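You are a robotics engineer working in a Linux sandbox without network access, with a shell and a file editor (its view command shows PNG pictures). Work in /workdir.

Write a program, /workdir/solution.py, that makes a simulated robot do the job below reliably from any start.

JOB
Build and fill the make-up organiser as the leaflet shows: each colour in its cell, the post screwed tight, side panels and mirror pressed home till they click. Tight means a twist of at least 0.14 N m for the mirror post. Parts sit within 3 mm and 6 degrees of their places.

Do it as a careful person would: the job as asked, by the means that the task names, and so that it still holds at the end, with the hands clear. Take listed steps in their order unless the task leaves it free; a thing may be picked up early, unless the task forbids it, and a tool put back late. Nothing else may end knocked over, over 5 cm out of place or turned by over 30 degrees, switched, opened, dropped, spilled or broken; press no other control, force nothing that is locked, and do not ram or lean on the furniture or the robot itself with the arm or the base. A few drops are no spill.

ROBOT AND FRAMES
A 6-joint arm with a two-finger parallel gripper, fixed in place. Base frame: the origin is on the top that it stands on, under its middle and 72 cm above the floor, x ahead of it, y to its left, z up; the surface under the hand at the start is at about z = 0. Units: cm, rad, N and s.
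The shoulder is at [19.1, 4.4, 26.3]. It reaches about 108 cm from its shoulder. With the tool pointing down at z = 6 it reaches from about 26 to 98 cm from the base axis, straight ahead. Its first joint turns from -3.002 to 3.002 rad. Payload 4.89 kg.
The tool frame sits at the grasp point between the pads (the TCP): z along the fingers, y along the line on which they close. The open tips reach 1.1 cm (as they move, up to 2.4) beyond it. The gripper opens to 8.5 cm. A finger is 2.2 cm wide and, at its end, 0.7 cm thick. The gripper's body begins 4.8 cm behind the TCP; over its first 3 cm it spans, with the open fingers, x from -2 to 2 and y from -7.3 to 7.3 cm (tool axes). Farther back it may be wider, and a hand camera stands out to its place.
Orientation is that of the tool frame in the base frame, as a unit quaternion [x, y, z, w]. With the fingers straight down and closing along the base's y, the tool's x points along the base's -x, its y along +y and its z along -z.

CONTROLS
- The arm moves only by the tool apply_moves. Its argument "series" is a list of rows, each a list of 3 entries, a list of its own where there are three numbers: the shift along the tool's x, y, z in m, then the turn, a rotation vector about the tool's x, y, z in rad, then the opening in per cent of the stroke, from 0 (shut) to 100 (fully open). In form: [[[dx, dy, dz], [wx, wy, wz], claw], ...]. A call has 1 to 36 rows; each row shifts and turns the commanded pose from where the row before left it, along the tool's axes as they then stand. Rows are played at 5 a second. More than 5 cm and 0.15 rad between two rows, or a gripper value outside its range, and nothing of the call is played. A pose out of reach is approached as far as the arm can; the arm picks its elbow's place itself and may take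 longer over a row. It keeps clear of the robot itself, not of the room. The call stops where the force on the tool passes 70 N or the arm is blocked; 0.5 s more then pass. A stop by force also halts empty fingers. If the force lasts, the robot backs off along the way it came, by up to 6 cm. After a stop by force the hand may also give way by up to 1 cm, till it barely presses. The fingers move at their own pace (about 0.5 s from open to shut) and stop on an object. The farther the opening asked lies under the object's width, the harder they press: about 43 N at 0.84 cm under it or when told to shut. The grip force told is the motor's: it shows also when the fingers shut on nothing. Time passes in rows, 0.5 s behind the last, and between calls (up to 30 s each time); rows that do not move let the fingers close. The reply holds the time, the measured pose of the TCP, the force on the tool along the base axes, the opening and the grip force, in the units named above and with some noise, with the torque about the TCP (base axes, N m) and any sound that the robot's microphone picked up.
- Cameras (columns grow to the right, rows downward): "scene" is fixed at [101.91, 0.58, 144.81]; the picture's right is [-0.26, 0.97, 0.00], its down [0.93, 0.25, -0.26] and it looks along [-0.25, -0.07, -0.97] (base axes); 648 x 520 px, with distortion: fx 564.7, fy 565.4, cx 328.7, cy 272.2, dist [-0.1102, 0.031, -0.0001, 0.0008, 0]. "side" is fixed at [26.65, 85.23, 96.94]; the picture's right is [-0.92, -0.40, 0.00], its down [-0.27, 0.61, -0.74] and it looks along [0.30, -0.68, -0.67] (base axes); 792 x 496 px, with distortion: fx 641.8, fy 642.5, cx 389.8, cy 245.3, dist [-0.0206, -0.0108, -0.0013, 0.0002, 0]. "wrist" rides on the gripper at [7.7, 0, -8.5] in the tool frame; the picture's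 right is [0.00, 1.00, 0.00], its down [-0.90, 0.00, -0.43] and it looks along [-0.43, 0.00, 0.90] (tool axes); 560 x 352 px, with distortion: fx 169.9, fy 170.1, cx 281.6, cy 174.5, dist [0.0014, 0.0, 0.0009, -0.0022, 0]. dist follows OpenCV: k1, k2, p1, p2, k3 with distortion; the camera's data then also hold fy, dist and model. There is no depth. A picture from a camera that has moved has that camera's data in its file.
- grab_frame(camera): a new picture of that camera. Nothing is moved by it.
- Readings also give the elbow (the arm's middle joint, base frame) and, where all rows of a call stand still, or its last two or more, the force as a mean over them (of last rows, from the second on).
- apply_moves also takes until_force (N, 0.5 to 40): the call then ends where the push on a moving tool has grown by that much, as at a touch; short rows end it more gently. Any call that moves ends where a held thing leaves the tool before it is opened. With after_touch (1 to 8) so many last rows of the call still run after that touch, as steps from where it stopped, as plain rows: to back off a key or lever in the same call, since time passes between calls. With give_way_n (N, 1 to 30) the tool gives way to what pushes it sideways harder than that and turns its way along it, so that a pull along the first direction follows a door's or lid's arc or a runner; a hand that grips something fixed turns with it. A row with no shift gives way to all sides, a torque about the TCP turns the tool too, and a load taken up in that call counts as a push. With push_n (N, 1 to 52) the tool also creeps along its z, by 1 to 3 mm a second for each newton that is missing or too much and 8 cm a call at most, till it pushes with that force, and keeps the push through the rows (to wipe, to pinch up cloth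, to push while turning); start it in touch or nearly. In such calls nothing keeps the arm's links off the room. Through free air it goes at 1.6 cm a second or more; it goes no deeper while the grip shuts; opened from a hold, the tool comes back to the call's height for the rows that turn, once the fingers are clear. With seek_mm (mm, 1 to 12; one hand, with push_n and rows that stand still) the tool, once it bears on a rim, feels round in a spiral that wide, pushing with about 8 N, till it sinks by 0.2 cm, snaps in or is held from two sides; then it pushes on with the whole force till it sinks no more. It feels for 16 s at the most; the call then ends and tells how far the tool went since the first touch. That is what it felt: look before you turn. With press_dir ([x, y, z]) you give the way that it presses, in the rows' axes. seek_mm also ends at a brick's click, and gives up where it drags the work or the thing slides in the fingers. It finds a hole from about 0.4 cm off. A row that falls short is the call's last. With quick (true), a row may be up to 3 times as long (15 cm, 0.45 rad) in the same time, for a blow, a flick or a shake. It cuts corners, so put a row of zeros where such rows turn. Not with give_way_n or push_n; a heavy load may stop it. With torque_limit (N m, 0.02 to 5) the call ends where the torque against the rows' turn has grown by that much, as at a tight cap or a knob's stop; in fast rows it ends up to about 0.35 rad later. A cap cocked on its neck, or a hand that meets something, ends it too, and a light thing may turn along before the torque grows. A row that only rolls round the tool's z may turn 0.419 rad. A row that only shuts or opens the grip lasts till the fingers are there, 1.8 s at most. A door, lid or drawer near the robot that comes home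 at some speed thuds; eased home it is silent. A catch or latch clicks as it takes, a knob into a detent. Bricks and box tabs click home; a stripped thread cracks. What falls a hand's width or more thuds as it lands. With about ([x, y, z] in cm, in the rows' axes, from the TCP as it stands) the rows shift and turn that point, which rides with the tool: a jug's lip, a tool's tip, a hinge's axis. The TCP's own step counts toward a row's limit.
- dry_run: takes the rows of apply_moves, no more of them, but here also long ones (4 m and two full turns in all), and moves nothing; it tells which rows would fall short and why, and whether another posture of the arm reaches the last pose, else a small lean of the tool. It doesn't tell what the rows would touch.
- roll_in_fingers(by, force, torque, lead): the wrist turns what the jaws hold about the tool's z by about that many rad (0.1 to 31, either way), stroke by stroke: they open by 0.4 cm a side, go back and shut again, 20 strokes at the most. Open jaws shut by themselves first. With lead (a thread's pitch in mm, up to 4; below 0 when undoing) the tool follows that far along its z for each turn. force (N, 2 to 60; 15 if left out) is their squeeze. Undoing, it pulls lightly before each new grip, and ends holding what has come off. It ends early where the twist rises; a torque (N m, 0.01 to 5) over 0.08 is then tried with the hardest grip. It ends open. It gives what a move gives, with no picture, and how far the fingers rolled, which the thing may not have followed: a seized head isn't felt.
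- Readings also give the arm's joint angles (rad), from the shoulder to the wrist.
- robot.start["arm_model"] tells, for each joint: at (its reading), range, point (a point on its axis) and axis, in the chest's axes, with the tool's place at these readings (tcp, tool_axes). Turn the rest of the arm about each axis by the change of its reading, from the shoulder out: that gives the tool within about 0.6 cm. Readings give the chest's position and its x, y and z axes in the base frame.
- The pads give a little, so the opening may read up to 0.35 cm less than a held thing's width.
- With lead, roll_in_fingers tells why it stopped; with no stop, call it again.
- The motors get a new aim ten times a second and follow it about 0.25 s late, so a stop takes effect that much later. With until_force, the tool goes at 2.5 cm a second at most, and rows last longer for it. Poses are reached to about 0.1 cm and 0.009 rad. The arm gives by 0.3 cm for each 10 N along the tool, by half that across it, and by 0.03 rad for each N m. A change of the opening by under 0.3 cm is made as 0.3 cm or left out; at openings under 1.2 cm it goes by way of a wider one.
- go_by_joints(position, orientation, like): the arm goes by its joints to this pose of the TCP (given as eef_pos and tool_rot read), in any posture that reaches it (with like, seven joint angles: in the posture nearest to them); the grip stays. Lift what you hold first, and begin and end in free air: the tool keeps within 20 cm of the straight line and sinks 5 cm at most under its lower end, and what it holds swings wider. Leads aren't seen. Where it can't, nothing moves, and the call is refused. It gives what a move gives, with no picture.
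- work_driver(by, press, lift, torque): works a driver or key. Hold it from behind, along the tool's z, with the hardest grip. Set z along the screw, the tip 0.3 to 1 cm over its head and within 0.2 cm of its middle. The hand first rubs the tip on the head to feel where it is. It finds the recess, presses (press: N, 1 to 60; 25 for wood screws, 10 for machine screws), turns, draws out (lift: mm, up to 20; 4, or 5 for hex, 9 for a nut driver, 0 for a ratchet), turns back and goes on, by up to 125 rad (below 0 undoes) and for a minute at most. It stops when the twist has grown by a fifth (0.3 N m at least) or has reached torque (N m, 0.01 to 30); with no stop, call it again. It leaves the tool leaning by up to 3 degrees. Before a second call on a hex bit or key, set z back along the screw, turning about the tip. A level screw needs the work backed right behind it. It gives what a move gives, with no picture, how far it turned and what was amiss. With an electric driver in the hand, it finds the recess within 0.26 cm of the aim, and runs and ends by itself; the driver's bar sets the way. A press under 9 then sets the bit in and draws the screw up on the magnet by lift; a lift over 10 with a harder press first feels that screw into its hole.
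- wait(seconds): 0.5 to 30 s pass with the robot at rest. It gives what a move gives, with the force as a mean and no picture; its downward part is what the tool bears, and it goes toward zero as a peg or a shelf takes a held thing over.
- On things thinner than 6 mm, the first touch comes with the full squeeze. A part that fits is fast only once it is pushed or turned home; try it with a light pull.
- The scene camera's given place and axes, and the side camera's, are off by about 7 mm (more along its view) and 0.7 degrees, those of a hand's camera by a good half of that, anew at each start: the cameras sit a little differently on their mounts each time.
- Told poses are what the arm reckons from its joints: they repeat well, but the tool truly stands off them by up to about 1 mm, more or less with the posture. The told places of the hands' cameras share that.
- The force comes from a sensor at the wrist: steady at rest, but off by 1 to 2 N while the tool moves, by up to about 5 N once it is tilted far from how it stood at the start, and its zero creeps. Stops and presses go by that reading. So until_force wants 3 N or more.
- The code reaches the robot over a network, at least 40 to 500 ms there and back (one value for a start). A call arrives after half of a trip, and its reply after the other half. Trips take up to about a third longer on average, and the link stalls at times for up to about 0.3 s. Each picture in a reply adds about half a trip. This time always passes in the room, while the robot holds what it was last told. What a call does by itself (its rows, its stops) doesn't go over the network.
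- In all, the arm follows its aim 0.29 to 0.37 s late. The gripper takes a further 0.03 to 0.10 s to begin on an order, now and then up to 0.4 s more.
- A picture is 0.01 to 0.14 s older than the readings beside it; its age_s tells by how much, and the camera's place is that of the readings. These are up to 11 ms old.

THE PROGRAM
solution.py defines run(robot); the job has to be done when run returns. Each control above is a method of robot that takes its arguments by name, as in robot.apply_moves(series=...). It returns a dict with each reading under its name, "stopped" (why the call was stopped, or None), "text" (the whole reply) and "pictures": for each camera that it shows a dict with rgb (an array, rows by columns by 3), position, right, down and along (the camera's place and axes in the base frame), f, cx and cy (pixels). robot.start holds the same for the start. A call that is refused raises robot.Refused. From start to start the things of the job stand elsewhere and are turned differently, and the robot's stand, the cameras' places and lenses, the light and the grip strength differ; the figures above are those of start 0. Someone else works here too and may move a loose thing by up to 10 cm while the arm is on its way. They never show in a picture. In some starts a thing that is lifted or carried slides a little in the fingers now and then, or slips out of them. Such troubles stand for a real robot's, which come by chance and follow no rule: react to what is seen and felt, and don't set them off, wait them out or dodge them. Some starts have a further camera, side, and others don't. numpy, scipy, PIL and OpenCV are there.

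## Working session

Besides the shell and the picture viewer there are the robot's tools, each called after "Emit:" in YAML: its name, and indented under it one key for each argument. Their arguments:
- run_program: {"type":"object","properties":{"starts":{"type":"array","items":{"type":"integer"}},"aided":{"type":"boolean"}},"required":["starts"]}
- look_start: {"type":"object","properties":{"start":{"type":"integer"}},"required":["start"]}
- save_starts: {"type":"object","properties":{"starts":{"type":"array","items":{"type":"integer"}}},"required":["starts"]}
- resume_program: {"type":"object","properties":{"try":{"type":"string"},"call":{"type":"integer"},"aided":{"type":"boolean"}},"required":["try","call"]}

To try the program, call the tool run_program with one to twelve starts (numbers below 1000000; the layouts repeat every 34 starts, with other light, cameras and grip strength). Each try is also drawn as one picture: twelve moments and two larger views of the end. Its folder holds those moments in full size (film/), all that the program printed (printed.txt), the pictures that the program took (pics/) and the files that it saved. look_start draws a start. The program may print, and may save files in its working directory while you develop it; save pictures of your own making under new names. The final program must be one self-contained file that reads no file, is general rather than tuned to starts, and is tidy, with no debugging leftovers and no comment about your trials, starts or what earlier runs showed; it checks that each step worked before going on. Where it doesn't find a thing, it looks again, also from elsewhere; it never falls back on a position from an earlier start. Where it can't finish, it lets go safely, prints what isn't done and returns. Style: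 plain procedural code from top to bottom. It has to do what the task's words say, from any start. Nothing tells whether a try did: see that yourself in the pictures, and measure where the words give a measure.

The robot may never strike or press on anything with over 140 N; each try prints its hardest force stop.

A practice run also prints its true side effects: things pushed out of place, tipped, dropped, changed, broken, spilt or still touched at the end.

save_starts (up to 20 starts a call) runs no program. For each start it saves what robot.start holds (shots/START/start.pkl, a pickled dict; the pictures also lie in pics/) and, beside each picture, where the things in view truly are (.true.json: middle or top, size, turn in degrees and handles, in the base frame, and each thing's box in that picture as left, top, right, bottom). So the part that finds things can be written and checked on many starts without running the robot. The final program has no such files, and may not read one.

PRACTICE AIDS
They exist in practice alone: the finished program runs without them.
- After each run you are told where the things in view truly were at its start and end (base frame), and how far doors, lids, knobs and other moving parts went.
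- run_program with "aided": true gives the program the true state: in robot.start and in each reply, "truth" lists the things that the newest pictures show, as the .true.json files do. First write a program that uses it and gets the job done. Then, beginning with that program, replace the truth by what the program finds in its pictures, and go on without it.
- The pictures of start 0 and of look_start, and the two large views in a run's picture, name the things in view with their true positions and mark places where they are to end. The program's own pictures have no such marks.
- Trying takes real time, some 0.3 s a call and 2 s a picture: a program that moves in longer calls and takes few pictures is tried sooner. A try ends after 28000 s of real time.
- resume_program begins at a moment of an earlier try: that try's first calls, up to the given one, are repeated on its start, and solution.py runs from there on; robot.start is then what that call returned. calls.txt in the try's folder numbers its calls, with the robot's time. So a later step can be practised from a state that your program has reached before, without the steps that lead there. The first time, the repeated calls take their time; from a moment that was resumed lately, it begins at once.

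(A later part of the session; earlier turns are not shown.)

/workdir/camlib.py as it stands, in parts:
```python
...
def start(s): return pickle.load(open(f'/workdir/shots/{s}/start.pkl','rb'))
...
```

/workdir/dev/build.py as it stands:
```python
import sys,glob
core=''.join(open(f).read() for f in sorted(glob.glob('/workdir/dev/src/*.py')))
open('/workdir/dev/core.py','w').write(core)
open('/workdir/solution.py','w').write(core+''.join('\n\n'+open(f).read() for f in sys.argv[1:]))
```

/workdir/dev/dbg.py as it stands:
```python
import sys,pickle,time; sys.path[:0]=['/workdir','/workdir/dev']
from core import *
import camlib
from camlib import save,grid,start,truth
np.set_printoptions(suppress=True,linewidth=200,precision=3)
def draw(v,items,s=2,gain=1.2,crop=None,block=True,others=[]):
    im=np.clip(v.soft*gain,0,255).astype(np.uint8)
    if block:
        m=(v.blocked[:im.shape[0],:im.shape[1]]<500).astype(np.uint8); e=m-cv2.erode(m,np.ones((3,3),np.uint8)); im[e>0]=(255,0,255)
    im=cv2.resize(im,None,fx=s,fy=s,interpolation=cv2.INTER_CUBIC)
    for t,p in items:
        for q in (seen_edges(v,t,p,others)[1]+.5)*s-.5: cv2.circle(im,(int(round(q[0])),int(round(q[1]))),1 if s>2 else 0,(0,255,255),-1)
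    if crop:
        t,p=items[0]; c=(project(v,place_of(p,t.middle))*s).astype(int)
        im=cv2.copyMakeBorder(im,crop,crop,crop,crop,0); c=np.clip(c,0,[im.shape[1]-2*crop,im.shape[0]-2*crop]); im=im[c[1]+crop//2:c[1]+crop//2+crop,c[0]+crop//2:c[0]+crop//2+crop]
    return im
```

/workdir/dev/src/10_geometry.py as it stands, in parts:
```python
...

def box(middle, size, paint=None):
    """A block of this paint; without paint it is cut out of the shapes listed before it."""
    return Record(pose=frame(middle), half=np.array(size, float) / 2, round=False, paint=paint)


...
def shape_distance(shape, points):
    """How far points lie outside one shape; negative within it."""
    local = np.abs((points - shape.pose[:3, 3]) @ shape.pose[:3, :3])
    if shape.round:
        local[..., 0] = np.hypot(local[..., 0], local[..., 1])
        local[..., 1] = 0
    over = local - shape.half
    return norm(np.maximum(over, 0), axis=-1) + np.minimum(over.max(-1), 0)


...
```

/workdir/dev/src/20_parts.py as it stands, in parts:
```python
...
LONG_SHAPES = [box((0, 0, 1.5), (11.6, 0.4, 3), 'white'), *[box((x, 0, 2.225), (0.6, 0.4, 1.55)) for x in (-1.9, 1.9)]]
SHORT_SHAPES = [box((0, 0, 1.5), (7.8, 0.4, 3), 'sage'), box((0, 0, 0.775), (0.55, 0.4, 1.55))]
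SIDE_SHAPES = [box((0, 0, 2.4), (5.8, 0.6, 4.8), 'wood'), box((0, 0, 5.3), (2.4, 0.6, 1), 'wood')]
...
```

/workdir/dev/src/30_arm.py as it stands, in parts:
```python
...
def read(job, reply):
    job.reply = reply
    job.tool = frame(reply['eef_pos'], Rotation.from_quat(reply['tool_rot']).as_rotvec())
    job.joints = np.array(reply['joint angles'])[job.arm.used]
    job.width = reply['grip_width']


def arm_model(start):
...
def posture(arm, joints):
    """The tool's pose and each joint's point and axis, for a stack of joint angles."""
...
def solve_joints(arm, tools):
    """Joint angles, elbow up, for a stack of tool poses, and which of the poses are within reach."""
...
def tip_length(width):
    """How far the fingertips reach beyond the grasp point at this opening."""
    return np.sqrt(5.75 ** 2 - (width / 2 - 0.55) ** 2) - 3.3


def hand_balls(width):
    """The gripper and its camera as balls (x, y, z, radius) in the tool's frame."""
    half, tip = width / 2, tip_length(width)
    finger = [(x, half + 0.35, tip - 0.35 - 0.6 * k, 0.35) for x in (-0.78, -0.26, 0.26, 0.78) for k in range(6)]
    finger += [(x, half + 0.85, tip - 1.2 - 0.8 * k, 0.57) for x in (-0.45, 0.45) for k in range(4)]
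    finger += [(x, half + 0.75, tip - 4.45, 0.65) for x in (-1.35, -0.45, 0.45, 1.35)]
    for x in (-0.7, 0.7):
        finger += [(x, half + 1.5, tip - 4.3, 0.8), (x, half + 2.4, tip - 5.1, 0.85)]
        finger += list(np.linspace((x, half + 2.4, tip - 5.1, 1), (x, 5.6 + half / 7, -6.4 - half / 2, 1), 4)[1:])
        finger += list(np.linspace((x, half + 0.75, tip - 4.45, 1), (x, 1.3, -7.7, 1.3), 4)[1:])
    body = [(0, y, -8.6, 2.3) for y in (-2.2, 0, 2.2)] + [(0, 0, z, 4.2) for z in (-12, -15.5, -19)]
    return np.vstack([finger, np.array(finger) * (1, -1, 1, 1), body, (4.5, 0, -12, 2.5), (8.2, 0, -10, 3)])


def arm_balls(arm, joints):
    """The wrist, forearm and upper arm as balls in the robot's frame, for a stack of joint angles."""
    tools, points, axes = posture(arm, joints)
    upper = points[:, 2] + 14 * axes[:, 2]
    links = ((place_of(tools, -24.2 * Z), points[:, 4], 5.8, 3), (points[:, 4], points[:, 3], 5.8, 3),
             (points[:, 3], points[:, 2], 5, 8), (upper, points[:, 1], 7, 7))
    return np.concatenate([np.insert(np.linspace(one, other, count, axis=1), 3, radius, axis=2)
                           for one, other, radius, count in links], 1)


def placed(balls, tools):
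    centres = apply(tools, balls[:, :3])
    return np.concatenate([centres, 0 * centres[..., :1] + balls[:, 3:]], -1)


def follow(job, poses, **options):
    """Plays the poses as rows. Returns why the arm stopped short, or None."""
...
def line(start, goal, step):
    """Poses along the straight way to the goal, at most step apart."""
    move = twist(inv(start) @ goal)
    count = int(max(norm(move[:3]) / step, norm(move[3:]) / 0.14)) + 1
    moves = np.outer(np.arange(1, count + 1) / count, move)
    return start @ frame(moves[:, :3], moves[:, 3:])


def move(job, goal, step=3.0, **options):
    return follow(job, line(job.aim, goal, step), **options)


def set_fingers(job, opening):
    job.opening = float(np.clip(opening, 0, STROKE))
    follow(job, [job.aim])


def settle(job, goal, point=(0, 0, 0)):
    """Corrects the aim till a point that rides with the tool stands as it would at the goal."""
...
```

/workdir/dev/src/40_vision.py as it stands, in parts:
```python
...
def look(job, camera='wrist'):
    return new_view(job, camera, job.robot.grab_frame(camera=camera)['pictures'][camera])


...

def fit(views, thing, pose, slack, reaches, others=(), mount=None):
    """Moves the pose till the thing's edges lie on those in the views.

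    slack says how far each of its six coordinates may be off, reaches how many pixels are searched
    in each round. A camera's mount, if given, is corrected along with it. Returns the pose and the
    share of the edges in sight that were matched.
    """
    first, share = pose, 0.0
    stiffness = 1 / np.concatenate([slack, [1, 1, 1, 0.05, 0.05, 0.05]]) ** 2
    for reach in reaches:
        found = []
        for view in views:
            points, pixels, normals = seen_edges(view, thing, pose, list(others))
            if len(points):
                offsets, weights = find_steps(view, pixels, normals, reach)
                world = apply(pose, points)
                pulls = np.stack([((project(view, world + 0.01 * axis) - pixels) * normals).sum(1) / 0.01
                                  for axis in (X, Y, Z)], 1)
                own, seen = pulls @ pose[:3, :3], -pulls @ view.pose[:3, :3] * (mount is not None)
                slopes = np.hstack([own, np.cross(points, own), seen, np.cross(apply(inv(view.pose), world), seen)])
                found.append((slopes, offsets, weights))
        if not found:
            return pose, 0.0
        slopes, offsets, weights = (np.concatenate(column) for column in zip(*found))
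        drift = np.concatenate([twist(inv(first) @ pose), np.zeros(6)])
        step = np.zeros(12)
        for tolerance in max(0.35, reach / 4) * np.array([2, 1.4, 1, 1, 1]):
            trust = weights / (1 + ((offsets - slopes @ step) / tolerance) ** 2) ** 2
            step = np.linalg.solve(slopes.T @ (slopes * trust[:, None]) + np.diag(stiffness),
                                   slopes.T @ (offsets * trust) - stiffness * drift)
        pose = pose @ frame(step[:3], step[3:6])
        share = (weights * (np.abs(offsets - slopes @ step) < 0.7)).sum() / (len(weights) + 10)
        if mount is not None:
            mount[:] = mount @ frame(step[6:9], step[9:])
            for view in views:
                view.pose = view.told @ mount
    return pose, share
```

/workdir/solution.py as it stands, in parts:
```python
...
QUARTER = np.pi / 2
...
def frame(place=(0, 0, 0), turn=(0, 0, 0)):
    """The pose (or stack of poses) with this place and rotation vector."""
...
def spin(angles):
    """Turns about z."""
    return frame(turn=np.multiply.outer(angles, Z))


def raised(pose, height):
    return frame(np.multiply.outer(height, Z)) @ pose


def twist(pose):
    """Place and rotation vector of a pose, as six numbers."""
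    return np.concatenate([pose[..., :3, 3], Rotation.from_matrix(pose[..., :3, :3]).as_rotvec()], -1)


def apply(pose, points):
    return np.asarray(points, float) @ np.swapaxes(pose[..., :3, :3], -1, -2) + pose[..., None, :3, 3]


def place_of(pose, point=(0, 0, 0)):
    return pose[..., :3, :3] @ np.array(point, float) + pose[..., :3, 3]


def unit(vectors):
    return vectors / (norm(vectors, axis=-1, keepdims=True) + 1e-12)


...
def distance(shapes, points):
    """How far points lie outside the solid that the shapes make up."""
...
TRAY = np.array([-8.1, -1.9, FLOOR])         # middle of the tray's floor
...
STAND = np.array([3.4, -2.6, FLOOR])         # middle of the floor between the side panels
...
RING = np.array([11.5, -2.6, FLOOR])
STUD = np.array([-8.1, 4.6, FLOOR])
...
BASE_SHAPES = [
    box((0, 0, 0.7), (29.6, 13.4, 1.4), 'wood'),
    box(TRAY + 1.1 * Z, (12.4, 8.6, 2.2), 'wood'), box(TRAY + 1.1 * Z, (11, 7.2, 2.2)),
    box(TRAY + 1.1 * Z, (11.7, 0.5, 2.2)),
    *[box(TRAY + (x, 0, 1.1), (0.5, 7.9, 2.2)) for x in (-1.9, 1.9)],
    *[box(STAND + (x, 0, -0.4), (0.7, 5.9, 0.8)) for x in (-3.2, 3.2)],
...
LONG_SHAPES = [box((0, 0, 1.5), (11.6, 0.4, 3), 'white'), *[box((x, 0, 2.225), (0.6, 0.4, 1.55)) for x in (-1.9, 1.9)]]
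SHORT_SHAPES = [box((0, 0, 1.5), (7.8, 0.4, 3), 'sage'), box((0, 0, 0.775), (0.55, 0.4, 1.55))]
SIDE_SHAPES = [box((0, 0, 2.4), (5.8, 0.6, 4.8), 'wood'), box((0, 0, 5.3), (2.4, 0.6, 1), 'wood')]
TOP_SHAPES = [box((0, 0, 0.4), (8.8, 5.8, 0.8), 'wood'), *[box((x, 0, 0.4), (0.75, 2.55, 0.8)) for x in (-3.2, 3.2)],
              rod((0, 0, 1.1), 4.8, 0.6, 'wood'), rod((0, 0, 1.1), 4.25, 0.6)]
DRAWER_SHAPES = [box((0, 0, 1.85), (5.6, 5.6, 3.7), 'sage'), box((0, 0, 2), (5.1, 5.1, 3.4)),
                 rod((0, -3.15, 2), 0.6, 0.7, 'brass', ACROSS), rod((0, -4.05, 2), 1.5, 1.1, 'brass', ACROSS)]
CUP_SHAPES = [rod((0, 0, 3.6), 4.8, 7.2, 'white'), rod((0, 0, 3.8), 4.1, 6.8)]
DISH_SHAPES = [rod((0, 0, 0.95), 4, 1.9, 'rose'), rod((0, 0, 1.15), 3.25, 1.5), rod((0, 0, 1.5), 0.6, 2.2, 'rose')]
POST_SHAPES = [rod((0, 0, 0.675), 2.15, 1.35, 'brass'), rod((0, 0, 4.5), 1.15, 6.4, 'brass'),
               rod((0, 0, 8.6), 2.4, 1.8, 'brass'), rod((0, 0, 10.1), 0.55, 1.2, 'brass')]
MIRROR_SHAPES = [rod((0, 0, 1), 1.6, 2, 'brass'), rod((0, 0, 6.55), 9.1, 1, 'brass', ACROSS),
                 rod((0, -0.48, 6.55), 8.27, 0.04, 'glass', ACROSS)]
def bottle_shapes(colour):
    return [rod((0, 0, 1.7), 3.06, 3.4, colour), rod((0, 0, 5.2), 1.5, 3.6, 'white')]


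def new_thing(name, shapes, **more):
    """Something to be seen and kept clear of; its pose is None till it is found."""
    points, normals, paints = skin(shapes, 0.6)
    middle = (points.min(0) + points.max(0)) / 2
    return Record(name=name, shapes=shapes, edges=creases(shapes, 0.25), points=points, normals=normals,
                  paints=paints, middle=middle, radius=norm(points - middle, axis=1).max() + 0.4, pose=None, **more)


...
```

View /tmp/a.png

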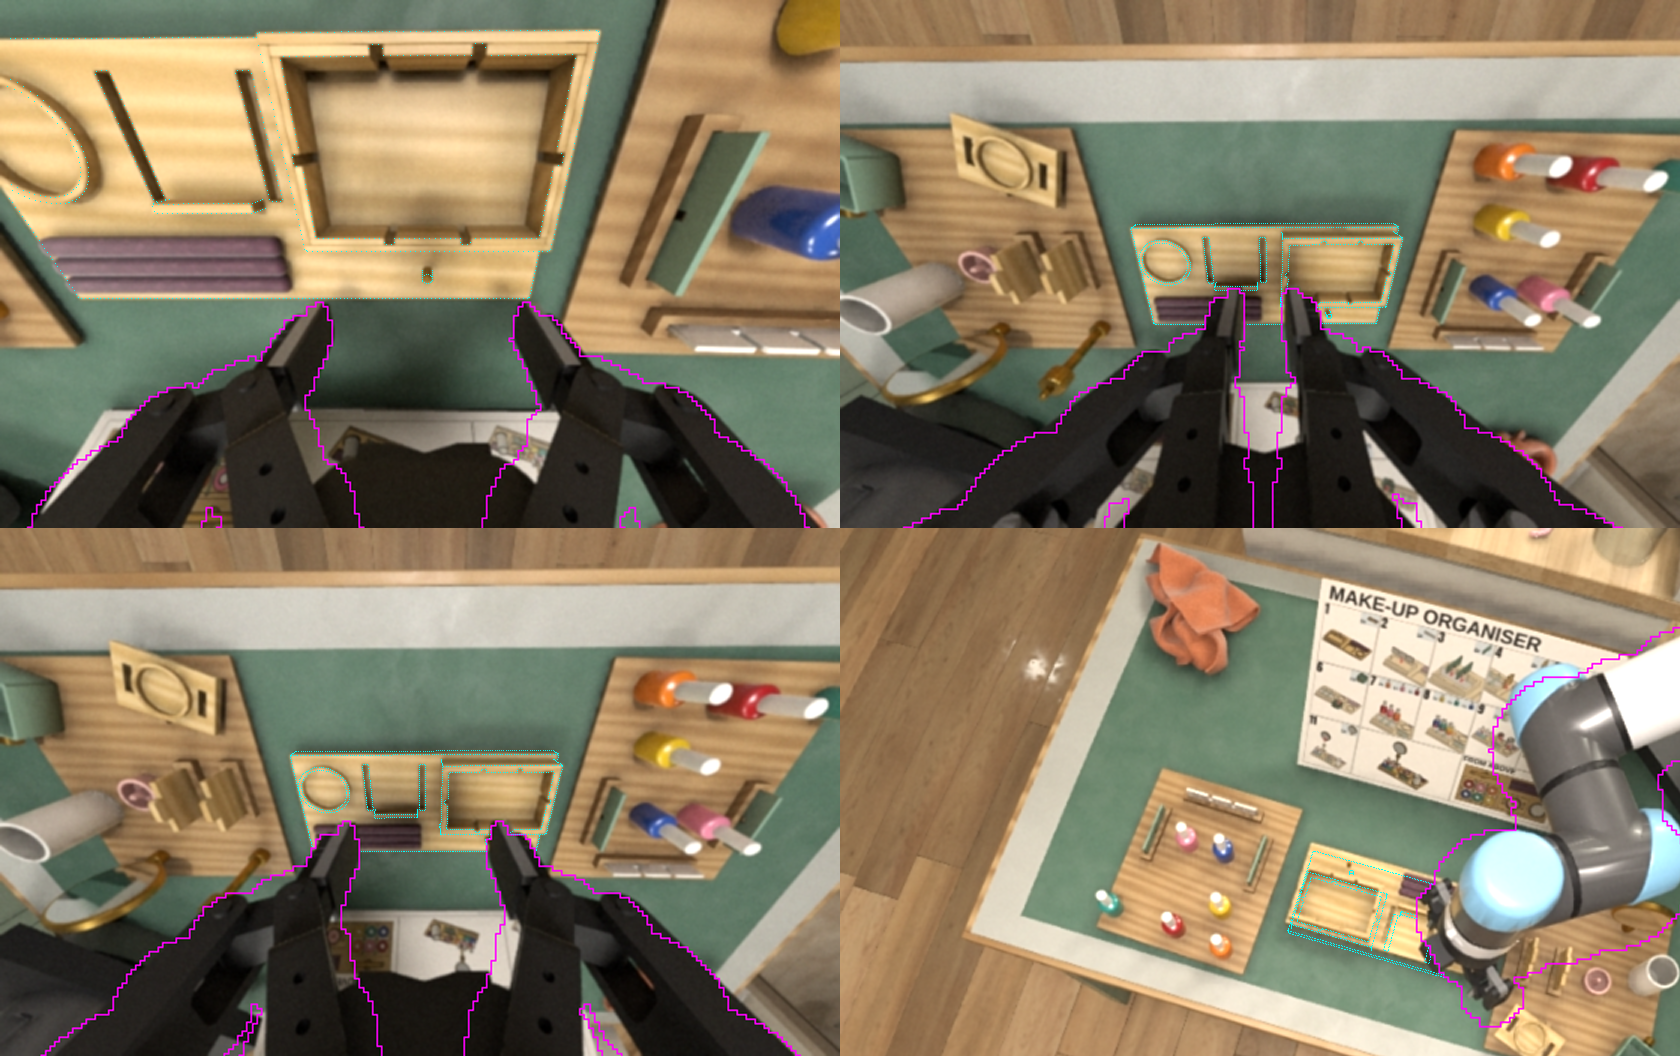

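```bash
cd /workdir/dev && python - <<'EOF'
import re
p='src/30_arm.py'; s=open(p).read()
s=s.replace("""    body = [(0, y, -8.6, 2.3) for y in (-2.2, 0, 2.2)] + [(0, 0, z, 4.2) for z in (-12, -15.5, -19)]
""","""    body = [(x, y, -8.1, 2) for x in (-1.5, 1.5) for y in (-2, 0, 2)] + [(0, 0, z, 4.2) for z in (-12, -15.5, -19)]
""")
s=s.replace("""    links = ((place_of(tools, -24.2 * Z), points[:, 4], 5.8, 3), (points[:, 4], points[:, 3], 5.8, 3),
""","""    links = ((place_of(tools, -24.2 * Z), points[:, 4], 5.8, 3), (points[:, 4], points[:, 3] + 2 * axes[:, 3], 6, 3),
""")
open(p,'w').write(s)
p='src/40_vision.py'; s=open(p).read()
s=s.replace("def fit(views, thing, pose, slack, reaches, others=(), mount=None):","def fit(views, thing, pose, slack, reaches, others=(), pivot=None, mount=None):")
s=s.replace("""    slack says how far each of its six coordinates may be off, reaches how many pixels are searched
    in each round. A camera's mount, if given, is corrected along with it. Returns the pose and the
    share of the edges in sight that were matched.
    \"\"\"
    first, share = pose, 0.0
""","""    slack says how far it may be off along and about the pivot's axes (its own, if none is given),
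    reaches how many pixels are searched in each round. A camera's mount, if given, is corrected
    along with it. Returns the pose and the share of the edges in sight that were matched.
    \"\"\"
    first = pivot = pose if pivot is None else pivot
    offset, share = inv(pivot) @ pose, 0.0
""")
s=s.replace("""                own, seen = pulls @ pose[:3, :3], -pulls @ view.pose[:3, :3] * (mount is not None)
                slopes = np.hstack([own, np.cross(points, own), seen, np.cross(apply(inv(view.pose), world), seen)])
""","""                own, seen = pulls @ pivot[:3, :3], -pulls @ view.pose[:3, :3] * (mount is not None)
                slopes = np.hstack([own, np.cross(apply(offset, points), own),
                                    seen, np.cross(apply(inv(view.pose), world), seen)])
""")
s=s.replace("twist(inv(first) @ pose)","twist(inv(first) @ pivot)")
s=s.replace("""        pose = pose @ frame(step[:3], step[3:6])
""","""        pivot = pivot @ frame(step[:3], step[3:6])
        pose = pivot @ offset
""")
open(p,'w').write(s)
EOF
cat > src/50_plan.py <<'EOF'


# ---------------------------------------------------------------------------------------------
# Keeping clear

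def standing(job, but=None):
    """(thing, pose) of everything that has been found and isn't in the hand."""
    return [(thing, thing.pose) for thing in job.things.values()
            if thing.pose is not None and thing is not but and thing is not job.held]


def gaps(balls, solids):
    """How near each set of balls comes to the table or to one of the solids, up to 3 cm."""
    least = np.minimum(balls[..., 2] - balls[..., 3], 3)
    for thing, pose in solids:
        near = norm(balls[..., :3] - place_of(pose, thing.middle), axis=-1) < thing.radius + balls[..., 3] + 2
        if near.any():
            gap = distance(thing.shapes, apply(inv(pose), balls[near][:, :3])) - balls[near][:, 3]
            least[near] = np.minimum(least[near], gap)
    return least.min(-1)


def room(job, tools, balls, solids):
    """The gap left by the hand's balls and by the arm at each tool pose; -9 if it is out of reach."""
    gap = gaps(placed(balls, tools), solids)
    free = gap > 0
    if free.any():
        joints, reached = solve_joints(job.arm, tools[free])
        gap[free] = np.where(reached, np.minimum(gap[free], gaps(arm_balls(job.arm, joints), solids) - 0.5), -9)
    return gap


def moving_balls(job):
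    balls = hand_balls(job.width)
    if job.held is None:
        return balls
    return np.vstack([balls, np.insert(apply(job.hold, job.held.points[::2]), 3, 0.3, axis=1)])


def hoisted(job, pose, height):
    """The joint angles that bring the pose up to this height, drawn in as far as the reach asks."""
    inward = unit((job.arm.points[0] - pose[:3, 3]) * (1, 1, 0))
    poses = frame(np.outer(np.arange(0, 16, 0.5), inward)) @ raised(pose, max(0, height - pose[2, 3]))
    joints, reached = solve_joints(job.arm, poses)
    return joints[reached.argmax()]


def travel(job, goal):
    """Goes up, across and down to the goal, no higher than it takes to clear everything."""
    balls, solids = moving_balls(job), standing(job)
    for height in np.arange(min(job.aim[2, 3], goal[2, 3]), 45, 2):
        ends = np.array([hoisted(job, pose, height) for pose in (job.aim, goal)])
        fine = posture(job.arm, np.linspace(*ends, 20))[0]
        steps = twist(inv(fine[:-1]) @ fine[1:])
        count = int(20 * max(norm(steps[:, :3], axis=1).max() / 4, norm(steps[:, 3:], axis=1).max() / 0.14)) + 1
        joints = np.linspace(*ends, 3 * count + 1)
        path = posture(job.arm, joints)[0]
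        if min(gaps(placed(balls, path), solids).min(), gaps(arm_balls(job.arm, joints), solids).min()) > 1.5:
            break
    rise = line(job.aim, path[0], 3) if height > job.aim[2, 3] else path[:0]
    fall = line(path[-1], goal, 3) if height > goal[2, 3] else line(path[-4], goal, 4.5)
    across = path[3::3] if height > goal[2, 3] else path[3:-1:3]
    return follow(job, [*rise, *across, *fall, goal])
EOF
cat > log.py <<'EOF'
import pickle as _pickle, time as _time


class _Logged:
    def __init__(self, robot):
        self._robot, self.start, self.Refused, self.log = robot, robot.start, robot.Refused, []

    def __getattr__(self, name):
        def call(**kw):
            r = getattr(self._robot, name)(**kw)
            self.log.append((name, kw, {k: v for k, v in r.items() if k != 'truth'}))
            return r
        return call

    def save(self):
        _pickle.dump((self.start, self.log), open('log.pkl', 'wb'))
EOF
cat > mech1.py <<'EOF'
np.set_printoptions(suppress=True, linewidth=200, precision=3)
DOWN = frame(turn=np.pi * Y)
def yaw(x, y, z, a): return frame((x, y, z), np.radians(a) * Z)
def grip(point, width, depth, angle=0, pitch=0):
    return frame(point) @ spin(angle) @ DOWN @ frame(turn=pitch * Y) @ frame((depth - tip_length(width)) * Z)
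def best(job, poses, width, solids):
    poses = np.array(poses); g = np.minimum(room(job, poses, hand_balls(width), solids), room(job, raised(poses, 6), hand_balls(width), solids))
    j, ok = solve_joints(job.arm, poses)
    k = (np.minimum(g, .6) - .02 * np.abs(j[:, 5])).argmax(); print('   gap', round(g[k], 2), 'j6', round(j[k, 5], 2)); return k
def tell(job, tag, goal=None):
    r = job.reply
    print('  ', tag, len(job.robot.log), 'miss', twist(inv(goal) @ job.tool) if goal is not None else '', 'F', r['contact_force'], 'T', r['wrist_torque'], 'w', r['grip_width'], r['finger_force'], r['stopped'], [l for l in r['text'].split('\n') if not l.startswith(('time', 'eef', 'tool_rot', 'contact', 'wrist_t', 'grip_w', 'finger_f', 'joint', 'elbow', 'chest'))], {k: v for k, v in r.items() if k not in ('text', 'time', 'eef_pos', 'tool_rot', 'contact_force', 'wrist_torque', 'grip_width', 'finger_force', 'joint angles', 'elbow', 'chest position', 'chest axes', 'pictures', 'stopped', 'truth')})
FLAT = [1, 1, .05, .003, .003, .1]
def pick(job, part, g, width, turns):
    print('==', part.name)
    k = best(job, [part.pose @ spin(a) @ g for a in turns], width + 1.4, standing(job)); part.pose = part.pose @ spin(turns[k])
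    job.opening = min(8.5, width + 2.5)
    views = []
    for side in (-5, 0):
        travel(job, raised(part.pose @ g @ frame(side * Y), 7 if side else 6)); views.append(look(job))
    old = part.pose
    part.pose, share = fit(views, part, part.pose, FLAT if len(turns) < 3 else FLAT[:5] + [1e-4], [4, 3, 2, 2], standing(job, part))
    print('   fit', twist(inv(old) @ part.pose), round(share, 2))
    goal = part.pose @ g
    set_fingers(job, min(8.5, width + 1.4))
    settle(job, raised(goal, 2.5)); move(job, goal, .5, until_force=6); tell(job, 'down', goal)
    set_fingers(job, max(0, width - 1)); follow(job, [job.aim]); tell(job, 'shut', goal)
    m = twist(inv(job.tool) @ goal) * (1, 0, 1, 0, 1, 0)
    job.hold = frame(m[:3], m[3:]) @ inv(g); job.held = part
    move(job, raised(goal, 2), .5); tell(job, 'lift', goal); move(job, raised(goal, 6), 2)
    inhand(job, look(job))
def inhand(job, v):
    p, share = fit([v], job.held, v.tool @ job.hold, [.3, .1, .3, .02, .05, .02], [3, 2, 2], pivot=v.tool)
    print('   inhand', twist(inv(v.tool) @ p @ inv(job.hold)), round(share, 2))
def lookbase(job):
    v = look(job); base = job.things['base']; old = base.pose
    base.pose, share = fit([v], base, base.pose, [1, 1, .1, .001, .001, .1], [3, 2, 2], standing(job, base) + ([(job.held, job.tool @ job.hold)] if job.held else []))
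    print('   base', twist(inv(old) @ base.pose), round(share, 2)); return v
def put(job, part, home, entry, width, turns, press=0, release=True):
    base = job.things['base']
    k = best(job, [base.pose @ home @ spin(a) @ inv(job.hold) for a in turns], width + .8, standing(job)); home = home @ spin(turns[k])
    travel(job, raised(base.pose @ home @ inv(job.hold), entry + 2)); inhand(job, lookbase(job))
    goal = base.pose @ home @ inv(job.hold)
    settle(job, raised(goal, entry + .3), job.hold[:3, 3]); tell(job, 'over', goal)
    move(job, raised(goal, -.3), .2, until_force=4); tell(job, 'in', goal)
    if job.tool[2, 3] - goal[2, 3] > entry - .15:
        follow(job, [job.aim] * 5, push_n=8, seek_mm=2); tell(job, 'seek', goal)
    if press:
        follow(job, [job.aim] * 3, push_n=press); tell(job, 'press', goal)
        follow(job, [job.aim] * 3); tell(job, 'rest', goal)
    if release: let_go(job, part, width, goal, base.pose @ home)
def let_go(job, part, width, goal, pose):
    set_fingers(job, width + .8); tell(job, 'open', goal); job.held = None; part.pose = pose
    move(job, raised(job.aim, 7), 1.5); set_fingers(job, 8.5)
    v = lookbase(job); p, share = fit([v], part, part.pose, [1, 1, 1, .1, .1, .1], [3, 2, 2], standing(job, part))
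    print('   check', twist(inv(part.pose) @ p), round(share, 2))

def main(robot):
    job = Record(robot=robot, arm=arm_model(robot.start), mounts=dict(wrist=np.eye(4), scene=np.eye(4)), things={}, held=None, opening=8.5)
    read(job, robot.start); job.aim = job.tool
    B = yaw(60.1, -13.4, 0, 135)
    for name, shapes, pose in [('base', BASE_SHAPES, B), ('long', LONG_SHAPES, yaw(75.036, -40.675, .87, 133.3)), ('short1', SHORT_SHAPES, yaw(86.346, -41.696, .87, -136.7)), ('short2', SHORT_SHAPES, yaw(74.653, -29.351, .87, -136.7)),
            ('side1', SIDE_SHAPES, yaw(46.627, 3.543, .87, 45)), ('side2', SIDE_SHAPES, yaw(43.08, 7.07, .87, 45)), ('top', TOP_SHAPES, yaw(52.3, 13.3, 1.67, 114)), ('drawer', DRAWER_SHAPES, yaw(40.3, 23.5, .87, -70) @ frame((0, .9, 0))),
            ('cup', CUP_SHAPES, yaw(32.2, 14.5, .87, 0)), ('dish', DISH_SHAPES, yaw(39.059, 11.119, .87, 0)), ('post', POST_SHAPES, yaw(39.209, -3.152, .87, 0)), ('mirror', MIRROR_SHAPES, B @ yaw(35.5, 7.5, .87, 0))] + [
            (c, bottle_shapes(c), yaw(x, y, .87, 0)) for c, x, y in [('blue', 78.4, -33.3), ('pink', 82.6, -37.7), ('yellow', 82.8, -25.5), ('orange', 85.5, -19.9), ('red', 90.3, -26.2), ('teal', 97.3, -33.8)]]:
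        job.things[name] = new_thing(name, shapes); job.things[name].pose = pose
    T = job.things; base = T['base']
    views = []
    for a, x, z in ((0, -6, 8), (QUARTER, -6, 9), (np.pi, -6, 8), (np.pi, 2, 14), (-QUARTER, -5, 9)):
        tool = B @ frame((x, -2, z)) @ spin(a + .3) @ DOWN @ frame(-3 * X)
        if room(job, tool[None], hand_balls(8.5), standing(job))[0] > .5: travel(job, tool); views.append(look(job))
    base.pose, share = fit(views, base, B, [1, 1, 1, .1, .1, .1], [8, 6, 4, 3, 2, 2], mount=job.mounts['wrist'])
    print(len(views), twist(base.pose), share, twist(job.mounts['wrist']))
    two = [0, np.pi]; rnd = list(np.arange(24) * np.pi / 12)
    pick(job, T['long'], grip((0, 0, 2.2), .4, .8), .4, two); put(job, T['long'], frame(TRAY), 2.2, .4, two)
    for n, x in (('short2', -1.9), ('short1', 1.9)):
        pick(job, T[n], grip((1.9, 0, 2.2), .4, .8), .4, two); put(job, T[n], frame(TRAY + x * X, QUARTER * Z), 3, .4, two)
    for n, x in (('side1', -3.2), ('side2', 3.2)):
        pick(job, T[n], grip((0, 0, 4.4), .6, 1), .6, two); put(job, T[n], frame(STAND + (x, 0, -.8), QUARTER * Z), .8, .6, two, press=40)
    pick(job, T['top'], grip((0, 0, .4), 5.8, .3), 5.8, two); put(job, T['top'], frame(STAND + 4 * Z), 1, 5.8, two)
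    d = T['drawer']; pick(job, d, grip((0, -2.1, 2), 5.6, 1.2, QUARTER), 5.6, [0])
    home = frame(STAND); travel(job, base.pose @ home @ frame((0, -6.5, 3)) @ inv(job.hold)); inhand(job, lookbase(job))
    goal = base.pose @ home @ frame((0, -2.1, .12)) @ inv(job.hold); settle(job, base.pose @ home @ frame((0, -6.2, .12)) @ inv(job.hold))
    move(job, goal, .3, until_force=4); tell(job, 'slid', goal); let_go(job, d, 5.6, goal, base.pose @ home @ frame((0, -2.1, 0)))
    set_fingers(job, 0); push = base.pose @ home @ frame((0, -5.7, 0)) @ grip((0, 0, 2), 0, .6, QUARTER, 0)
    travel(job, raised(base.pose @ frame(-3 * Y) @ inv(base.pose) @ push, 6)); move(job, base.pose @ frame(-3 * Y) @ inv(base.pose) @ push, 1); move(job, push, .2, until_force=4); tell(job, 'push', push)
    d.pose = base.pose @ home; move(job, base.pose @ frame(-1 * Y) @ inv(base.pose) @ push); let_go(job, d, 0, push, base.pose @ home)
    for c, x, y in (('red', -3.8, 1.9), ('pink', 0, 1.9), ('orange', 3.8, 1.9), ('blue', -3.8, -1.9), ('yellow', 3.8, -1.9)):
        pick(job, T[c], grip((0, 0, 6), 1.5, 1.2), 1.5, rnd); put(job, T[c], frame(TRAY + (x, y, 0)), 3, 1.5, rnd)
    pick(job, T['cup'], grip((0, 0, 5.8), 4.8, 1.4), 4.8, rnd); put(job, T['cup'], frame(RING), .6, 4.8, rnd)
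    pick(job, T['dish'], grip((0, 0, 1.4), 4, .6), 4, rnd); put(job, T['dish'], frame(STAND + 4.8 * Z), .6, 4, rnd)
    pick(job, T['post'], grip((0, 0, 8.6), 2.4, .9), 2.4, rnd); put(job, T['post'], frame(STUD), 1.15, 2.4, rnd, release=False)
    goal = base.pose @ frame(STUD) @ inv(job.hold)
    for k in range(3):
        read(job, robot.roll_in_fingers(by=20, force=20, torque=.2, lead=1)); job.aim = job.tool; tell(job, 'roll', job.tool @ frame((goal[2, 3] - job.tool[2, 3]) * -Z))
        if 'twist' in job.reply['text'] or 'torque' in job.reply['text'].replace('wrist_torque', ''): break
    let_go(job, T['post'], 2.4, goal, base.pose @ frame(STUD))
    pick(job, T['mirror'], grip((0, 0, 8.6), 1, 1), 1, two); put(job, T['mirror'], frame(STUD + 9.5 * Z) @ (spin(0) if T['mirror'].pose[:3, 0] @ B[:3, 0] > 0 else spin(np.pi)), 1.2, 1, [0], press=40)

def run(robot):
    robot = _Logged(robot)
    try: main(robot)
    finally: robot.save()
EOF
python build.py log.py mech1.py && cat > fake.py <<'EOF'
# a kinematic stand-in, to catch slips of the pen before a real try
import sys; sys.path[:0]=['/workdir']
import solution as S, numpy as np, camlib
from scipy.spatial.transform import Rotation
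class Fake:
    Refused=ValueError
    def __init__(s,n):
        s.start=camlib.start(n); s.T=S.frame(s.start['eef_pos'],Rotation.from_quat(s.start['tool_rot']).as_rotvec()); s.w=8.5; s.arm=S.arm_model(s.start)
    def r(s):
        d=dict(s.start); q,ok=S.solve_joints(s.arm,s.T[None]); d.update({'eef_pos':s.T[:3,3],'tool_rot':Rotation.from_matrix(s.T[:3,:3]).as_quat(),'grip_width':s.w,'joint angles':np.insert(q[0],2,0),'text':''}); d.pop('arm_model'); return d
    def apply_moves(s,series,**k):
        for a,b,c in series:
            assert np.linalg.norm(a)<=.05 and np.linalg.norm(b)<=.15 and 0<=c<=100,(a,b,c)
            s.T=s.T@S.frame(np.array(a)*100,b); s.w=c*.085
        return s.r()
    def grab_frame(s,camera):
        p=dict(s.start['pictures'][camera]); p['rgb']=p['rgb']*0; return {'pictures':{camera:p}}
    def roll_in_fingers(s,**k): return s.r()
S.run(Fake(int(sys.argv[1])))
EOF
cd /tmp && time python /workdir/dev/fake.py 9 | grep -E "==|gap|Error" | tr '\n' ' '
```

```text
== long    gap 0.7 j6 0.11    gap -0.21 j6 0.29 == short2    gap 0.39 j6 1.78    gap -0.21 j6 -1.26 == short1    gap 0.4 j6 1.74    gap -0.21 j6 -1.24 == side1    gap 0.7 j6 -1.03    gap 0.67 j6 -1.22 == side2    gap 0.7 j6 -0.96    gap 2.18 j6 -1.18 == top    gap 0.7 j6 1.15    gap 1.99 j6 0.37 == drawer    gap 0.7 j6 -0.08 == red    gap 0.72 j6 0.07    gap 1.83 j6 -0.02 == pink    gap 0.72 j6 -0.09    gap 1.83 j6 -0.0 == orange    gap 0.72 j6 0.11    gap 1.83 j6 0.02 == blue    gap 0.72 j6 -0.08    gap 0.62 j6 -0.22 == yellow    gap 0.72 j6 0.04    gap 0.62 j6 -0.18 == cup    gap 0.71 j6 0.04    gap 1.1 j6 -0.09 == dish    gap 0.71 j6 -0.07    gap 0.41 j6 0.1 == post    gap 0.71 j6 0.02    gap 1.74 j6 -0.08 == mirror    gap -9.0 j6 0.47    gap 2.5 j6 0.19 
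real	0m8.766s
user	0m14.903s
sys	0m0.809s
```

```bash
cd /workdir/dev && python - <<'EOF'
p='src/10_geometry.py'; s=open(p).read()
s=s.replace('''def box(middle, size, paint=None):
    """A block of this paint; without paint it is cut out of the shapes listed before it."""
    return Record(pose=frame(middle), half''','''def box(middle, size, paint=None, turn=(0, 0, 0)):
    """A block of this paint. Without paint it is a hole, open towards its z, in the shapes listed before it."""
    return Record(pose=frame(middle, turn), half''')
s=s.replace('''    local = np.abs((points - shape.pose[:3, 3]) @ shape.pose[:3, :3])
    if shape.round:
        local[..., 0] = np.hypot(local[..., 0], local[..., 1])
        local[..., 1] = 0
    over = local - shape.half
''','''    local = (points - shape.pose[:3, 3]) @ shape.pose[:3, :3]
    over = np.abs(local) - shape.half
    if shape.round:
        over[..., 0] = np.hypot(local[..., 0], local[..., 1]) - shape.half[0]
        over[..., 1] = -np.inf
    if not shape.paint:
        over[..., 2] = -local[..., 2] - shape.half[2]
''')
open(p,'w').write(s)
p='src/20_parts.py'; s=open(p).read()
s=s.replace("box((0, 0, 0.775), (0.55, 0.4, 1.55))]","box((0, 0, 0.775), (0.55, 0.4, 1.55), turn=np.pi * X)]")
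open(p,'w').write(s)
EOF
python build.py log.py mech1.py; cd /tmp && time python /workdir/dev/fake.py 9 | grep -E "==|gap|Error" | tr '\n' ' '; cd /workdir/dev; cat > t2.py <<'EOF'
from dbg import *
arm=arm_model(start(9)); B=frame((60.1,-13.4,0),np.radians(135)*Z); D=frame(turn=np.pi*Y)
T=np.array([B@frame((35.5,7.5,z))@spin(a)@D for z in(10,16) for a in(0,np.pi)]); print(T[:,:3,3]); print(solve_joints(arm,T)); print(arm.limits)
EOF
python t2.py
```

```text
== long    gap 0.7 j6 0.11    gap 1.39 j6 0.29 == short2    gap 0.39 j6 1.78    gap 0.57 j6 -1.26 == short1    gap 0.4 j6 1.74    gap 0.57 j6 -1.24 == side1    gap 0.7 j6 -1.03    gap 0.67 j6 -1.22 == side2    gap 0.7 j6 -0.96    gap 2.18 j6 -1.18 == top    gap 0.7 j6 1.15    gap 1.99 j6 0.37 == drawer    gap 0.7 j6 -0.08 == red    gap 0.72 j6 0.07    gap 1.83 j6 -0.02 == pink    gap 0.72 j6 -0.09    gap 1.83 j6 -0.0 == orange    gap 0.72 j6 0.11    gap 1.83 j6 0.02 == blue    gap 0.72 j6 -0.08    gap 0.62 j6 -0.22 == yellow    gap 0.72 j6 0.04    gap 0.62 j6 -0.18 == cup    gap 0.71 j6 0.04    gap 1.1 j6 -0.09 == dish    gap 0.71 j6 -0.07    gap 0.41 j6 0.1 == post    gap 0.71 j6 0.02    gap 1.74 j6 -0.08 == mirror    gap -9.0 j6 0.47    gap 2.5 j6 0.19 [[29.694  6.399 10.   ]
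 [29.694  6.399 10.   ]
 [29.694  6.399 16.   ]
 [29.694  6.399 16.   ]]
(array([[-0.315, -0.237,  2.828,  2.591,  1.571, -2.671],
       [-0.314, -0.236,  2.828,  2.591,  1.571,  0.471],
       [-0.315, -0.525,  2.719,  2.194,  1.571, -2.671],
       [-0.314, -0.524,  2.719,  2.194,  1.571,  0.471]]), array([False, False,  True,  True]))
[[-2.967 -1.658  0.035 -1.152 -2.967 -3.054]
 [ 2.967  1.955  2.862  4.765  2.967  3.054]]
real	0m9.186s
user	0m15.585s
sys	0m0.932s
```

```bash
cd /workdir/dev && sed -i 's/arm.limits\[0\] + 0.06) \& (joints < arm.limits\[1\] - 0.06/arm.limits[0] + 0.03) \& (joints < arm.limits[1] - 0.03/' src/30_arm.py && sed -i "s/grip((0, 0, 8.6), 1, 1), 1, two)/grip((0, 0, 9.2), 1, 1), 1, two)/" mech1.py && python build.py log.py mech1.py
```

```text
(no output)
```

Emit:
run_program:
  starts: [9]

```text
start 9: the program ran to its end; ended at 777 s after 577 calls; force stops 0; side effects: none; picture: runs/008_start9/film.png
truly, at the start (base frame, cm): organiser base middle [60.1, -13.4, 1.8], turned 135.0 degrees; long divider middle [75.1, -40.7, 2.4], turned 133.0 degrees; short divider middle [86.4, -41.7, 2.4], turned -137.0 degrees; short divider middle [74.7, -29.3, 2.4], turned -137.0 degrees; nail varnish bottle middle [90.3, -26.2, 4.4], turned 133.0 degrees; nail varnish bottle middle [82.6, -37.7, 4.4], turned 133.0 degrees; nail varnish bottle middle [85.5, -19.9, 4.4], turned 85.0 degrees; nail varnish bottle middle [78.4, -33.3, 4.4], turned 133.0 degrees; nail varnish bottle middle [97.3, -33.8, 4.4], turned 13.0 degrees; nail varnish bottle middle [82.8, -25.5, 4.4], turned 165.0 degrees; top panel middle [52.3, 13.3, 2.4], turned 114.0 degrees; little drawer middle [40.3, 23.5, 2.8], turned -70.0 degrees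; ring dish middle [39.1, 11.1, 2.2], turned 135.0 degrees; brush cup middle [32.2, 14.5, 4.5], turned 135.0 degrees; side panel middle [46.7, 3.5, 3.8], turned 135.0 degrees; side panel middle [43.1, 7.1, 3.8], turned 135.0 degrees
truly, at the end (base frame, cm): organiser base middle [60.0, -13.5, 1.8], turned 136.0 degrees; long divider middle [67.0, -17.9, 3.9], turned 136.0 degrees; short divider middle [65.7, -16.5, 3.5], turned 45.0 degrees; short divider middle [74.6, -29.5, 2.9], turned -136.0 degrees; nail varnish bottle middle [68.1, -21.8, 4.9], turned 136.0 degrees; nail varnish bottle middle [65.6, -19.2, 4.9], turned 136.0 degrees; nail varnish bottle middle [62.9, -16.5, 4.9], turned 86.0 degrees; nail varnish bottle middle [70.8, -19.1, 4.9], turned 150.0 degrees; nail varnish bottle middle [97.3, -33.8, 4.4], turned 13.0 degrees; nail varnish bottle middle [65.5, -13.9, 4.9], turned 180.0 degrees; top panel middle [59.3, -9.4, 6.2], turned 135.0 degrees; little drawer middle [64.6, -4.3, 2.3], turned 136.0 degrees; ring dish middle [59.4, -9.4, 7.6], turned 165.0 degrees; brush cup middle [53.7, -3.7, 5.0], turned 120.0 degrees; side panel middle [61.6, -11.6, 3.6], turned 135.0 degrees; side panel middle [57.1, -7.1, 3.5], turned 135.0 degrees
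  check [ 0.011 -0.11   0.526  0.017  0.005 -0.   ] 0.61
== mirror
   gap 0.7 j6 0.47
   fit [ 0.067 -0.012  0.014 -0.001 -0.    -0.014] 0.56
   down 553 miss [ 0.057 -0.004 -1.656 -0.003 -0.006 -0.001] F [-1.4, 0.1, 0.3] T [-0.03, -0.19, 0.03] w 2.44 0.0 None ["out of reach, approached as far as the arm can: row 3 (row 3: the arm would meet the robot's body; short by 0.5 cm and 0.0 rad)"] {'out of reach, approached as far as the arm can': "row 3 (row 3: the arm would meet the robot's body; short by 0.5 cm and 0.0 rad)", "joints allow a turn about the tool's z of": [2.443, -3.491]}
   shut 555 miss [ 0.071 -0.004 -1.656 -0.003 -0.006 -0.001] F [-1.4, 0.2, 0.7] T [-0.01, -0.16, 0.03] w 1.2 33.4 None ['mean force: [-1.47, 0.2, 0.95]'] {'mean force': [-1.47, 0.2, 0.95], "joints allow a turn about the tool's z of": [2.443, -3.491]}
   lift 556 miss [ 0.092 -0.014 -3.736 -0.003 -0.006 -0.001] F [-0.7, 0.7, -1.7] T [-0.1, -0.09, 0.02] w 1.2 32.7 None [] {"joints allow a turn about the tool's z of": [2.443, -3.491]}
   inhand [ 0.004  0.025 -0.21   0.004  0.004  0.003] 0.69
   gap 2.5 j6 0.18
   base [ 0.048  0.025  0.014  0.    -0.     0.   ] 0.75
   inhand [-0.02   0.072 -0.211  0.034  0.006  0.008] 0.47
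   over 570 miss [-0.044 -0.041 -1.548  0.    -0.003  0.004] F [-0.2, 0.5, -1.3] T [-0.08, -0.02, 0.03] w 1.2 32.9 None [] {"joints allow a turn about the tool's z of": [2.793, -3.142]}
   in 571 miss [-0.035  0.042  0.292 -0.002 -0.004  0.004] F [-0.3, 0.3, -0.6] T [-0.07, -0.13, 0.03] w 1.2 32.5 None [] {"joints allow a turn about the tool's z of": [2.793, -3.142]}
   press 572 miss [-0.139  0.048  0.602 -0.003 -0.01   0.005] F [-4.5, 2.8, 29.1] T [0.08, -0.04, 0.03] w 1.2 32.8 None ['mean force: [-2.94, 1.67, 17.85]', 'heard: snap'] {'mean force': [-2.94, 1.67, 17.85], "joints allow a turn about the tool's z of": [2.793, -3.142], 'heard': 'snap'}
   rest 573 miss [-0.139  0.048  0.602 -0.002 -0.013  0.005] F [-4.4, 2.8, 29.1] T [0.06, -0.05, 0.03] w 1.2 33.1 None ['mean force: [-4.48, 2.78, 29.15]'] {'mean force': [-4.48, 2.78, 29.15], "joints allow a turn about the tool's z of": [2.793, -3.142]}
   open 574 miss [-0.111  0.048  0.602 -0.004 -0.014  0.005] F [-1.0, 0.2, 0.2] T [-0.03, -0.14, 0.04] w 1.85 0.0 None ['mean force: [-1.36, 0.48, 0.23]'] {'mean force': [-1.36, 0.48, 0.23], "joints allow a turn about the tool's z of": [2.793, -3.142]}
   base [-0.006  0.001  0.006  0.    -0.    -0.001] 0.77
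   check [-0.103  0.1    0.018  0.017  0.013 -0.001] 0.69
```

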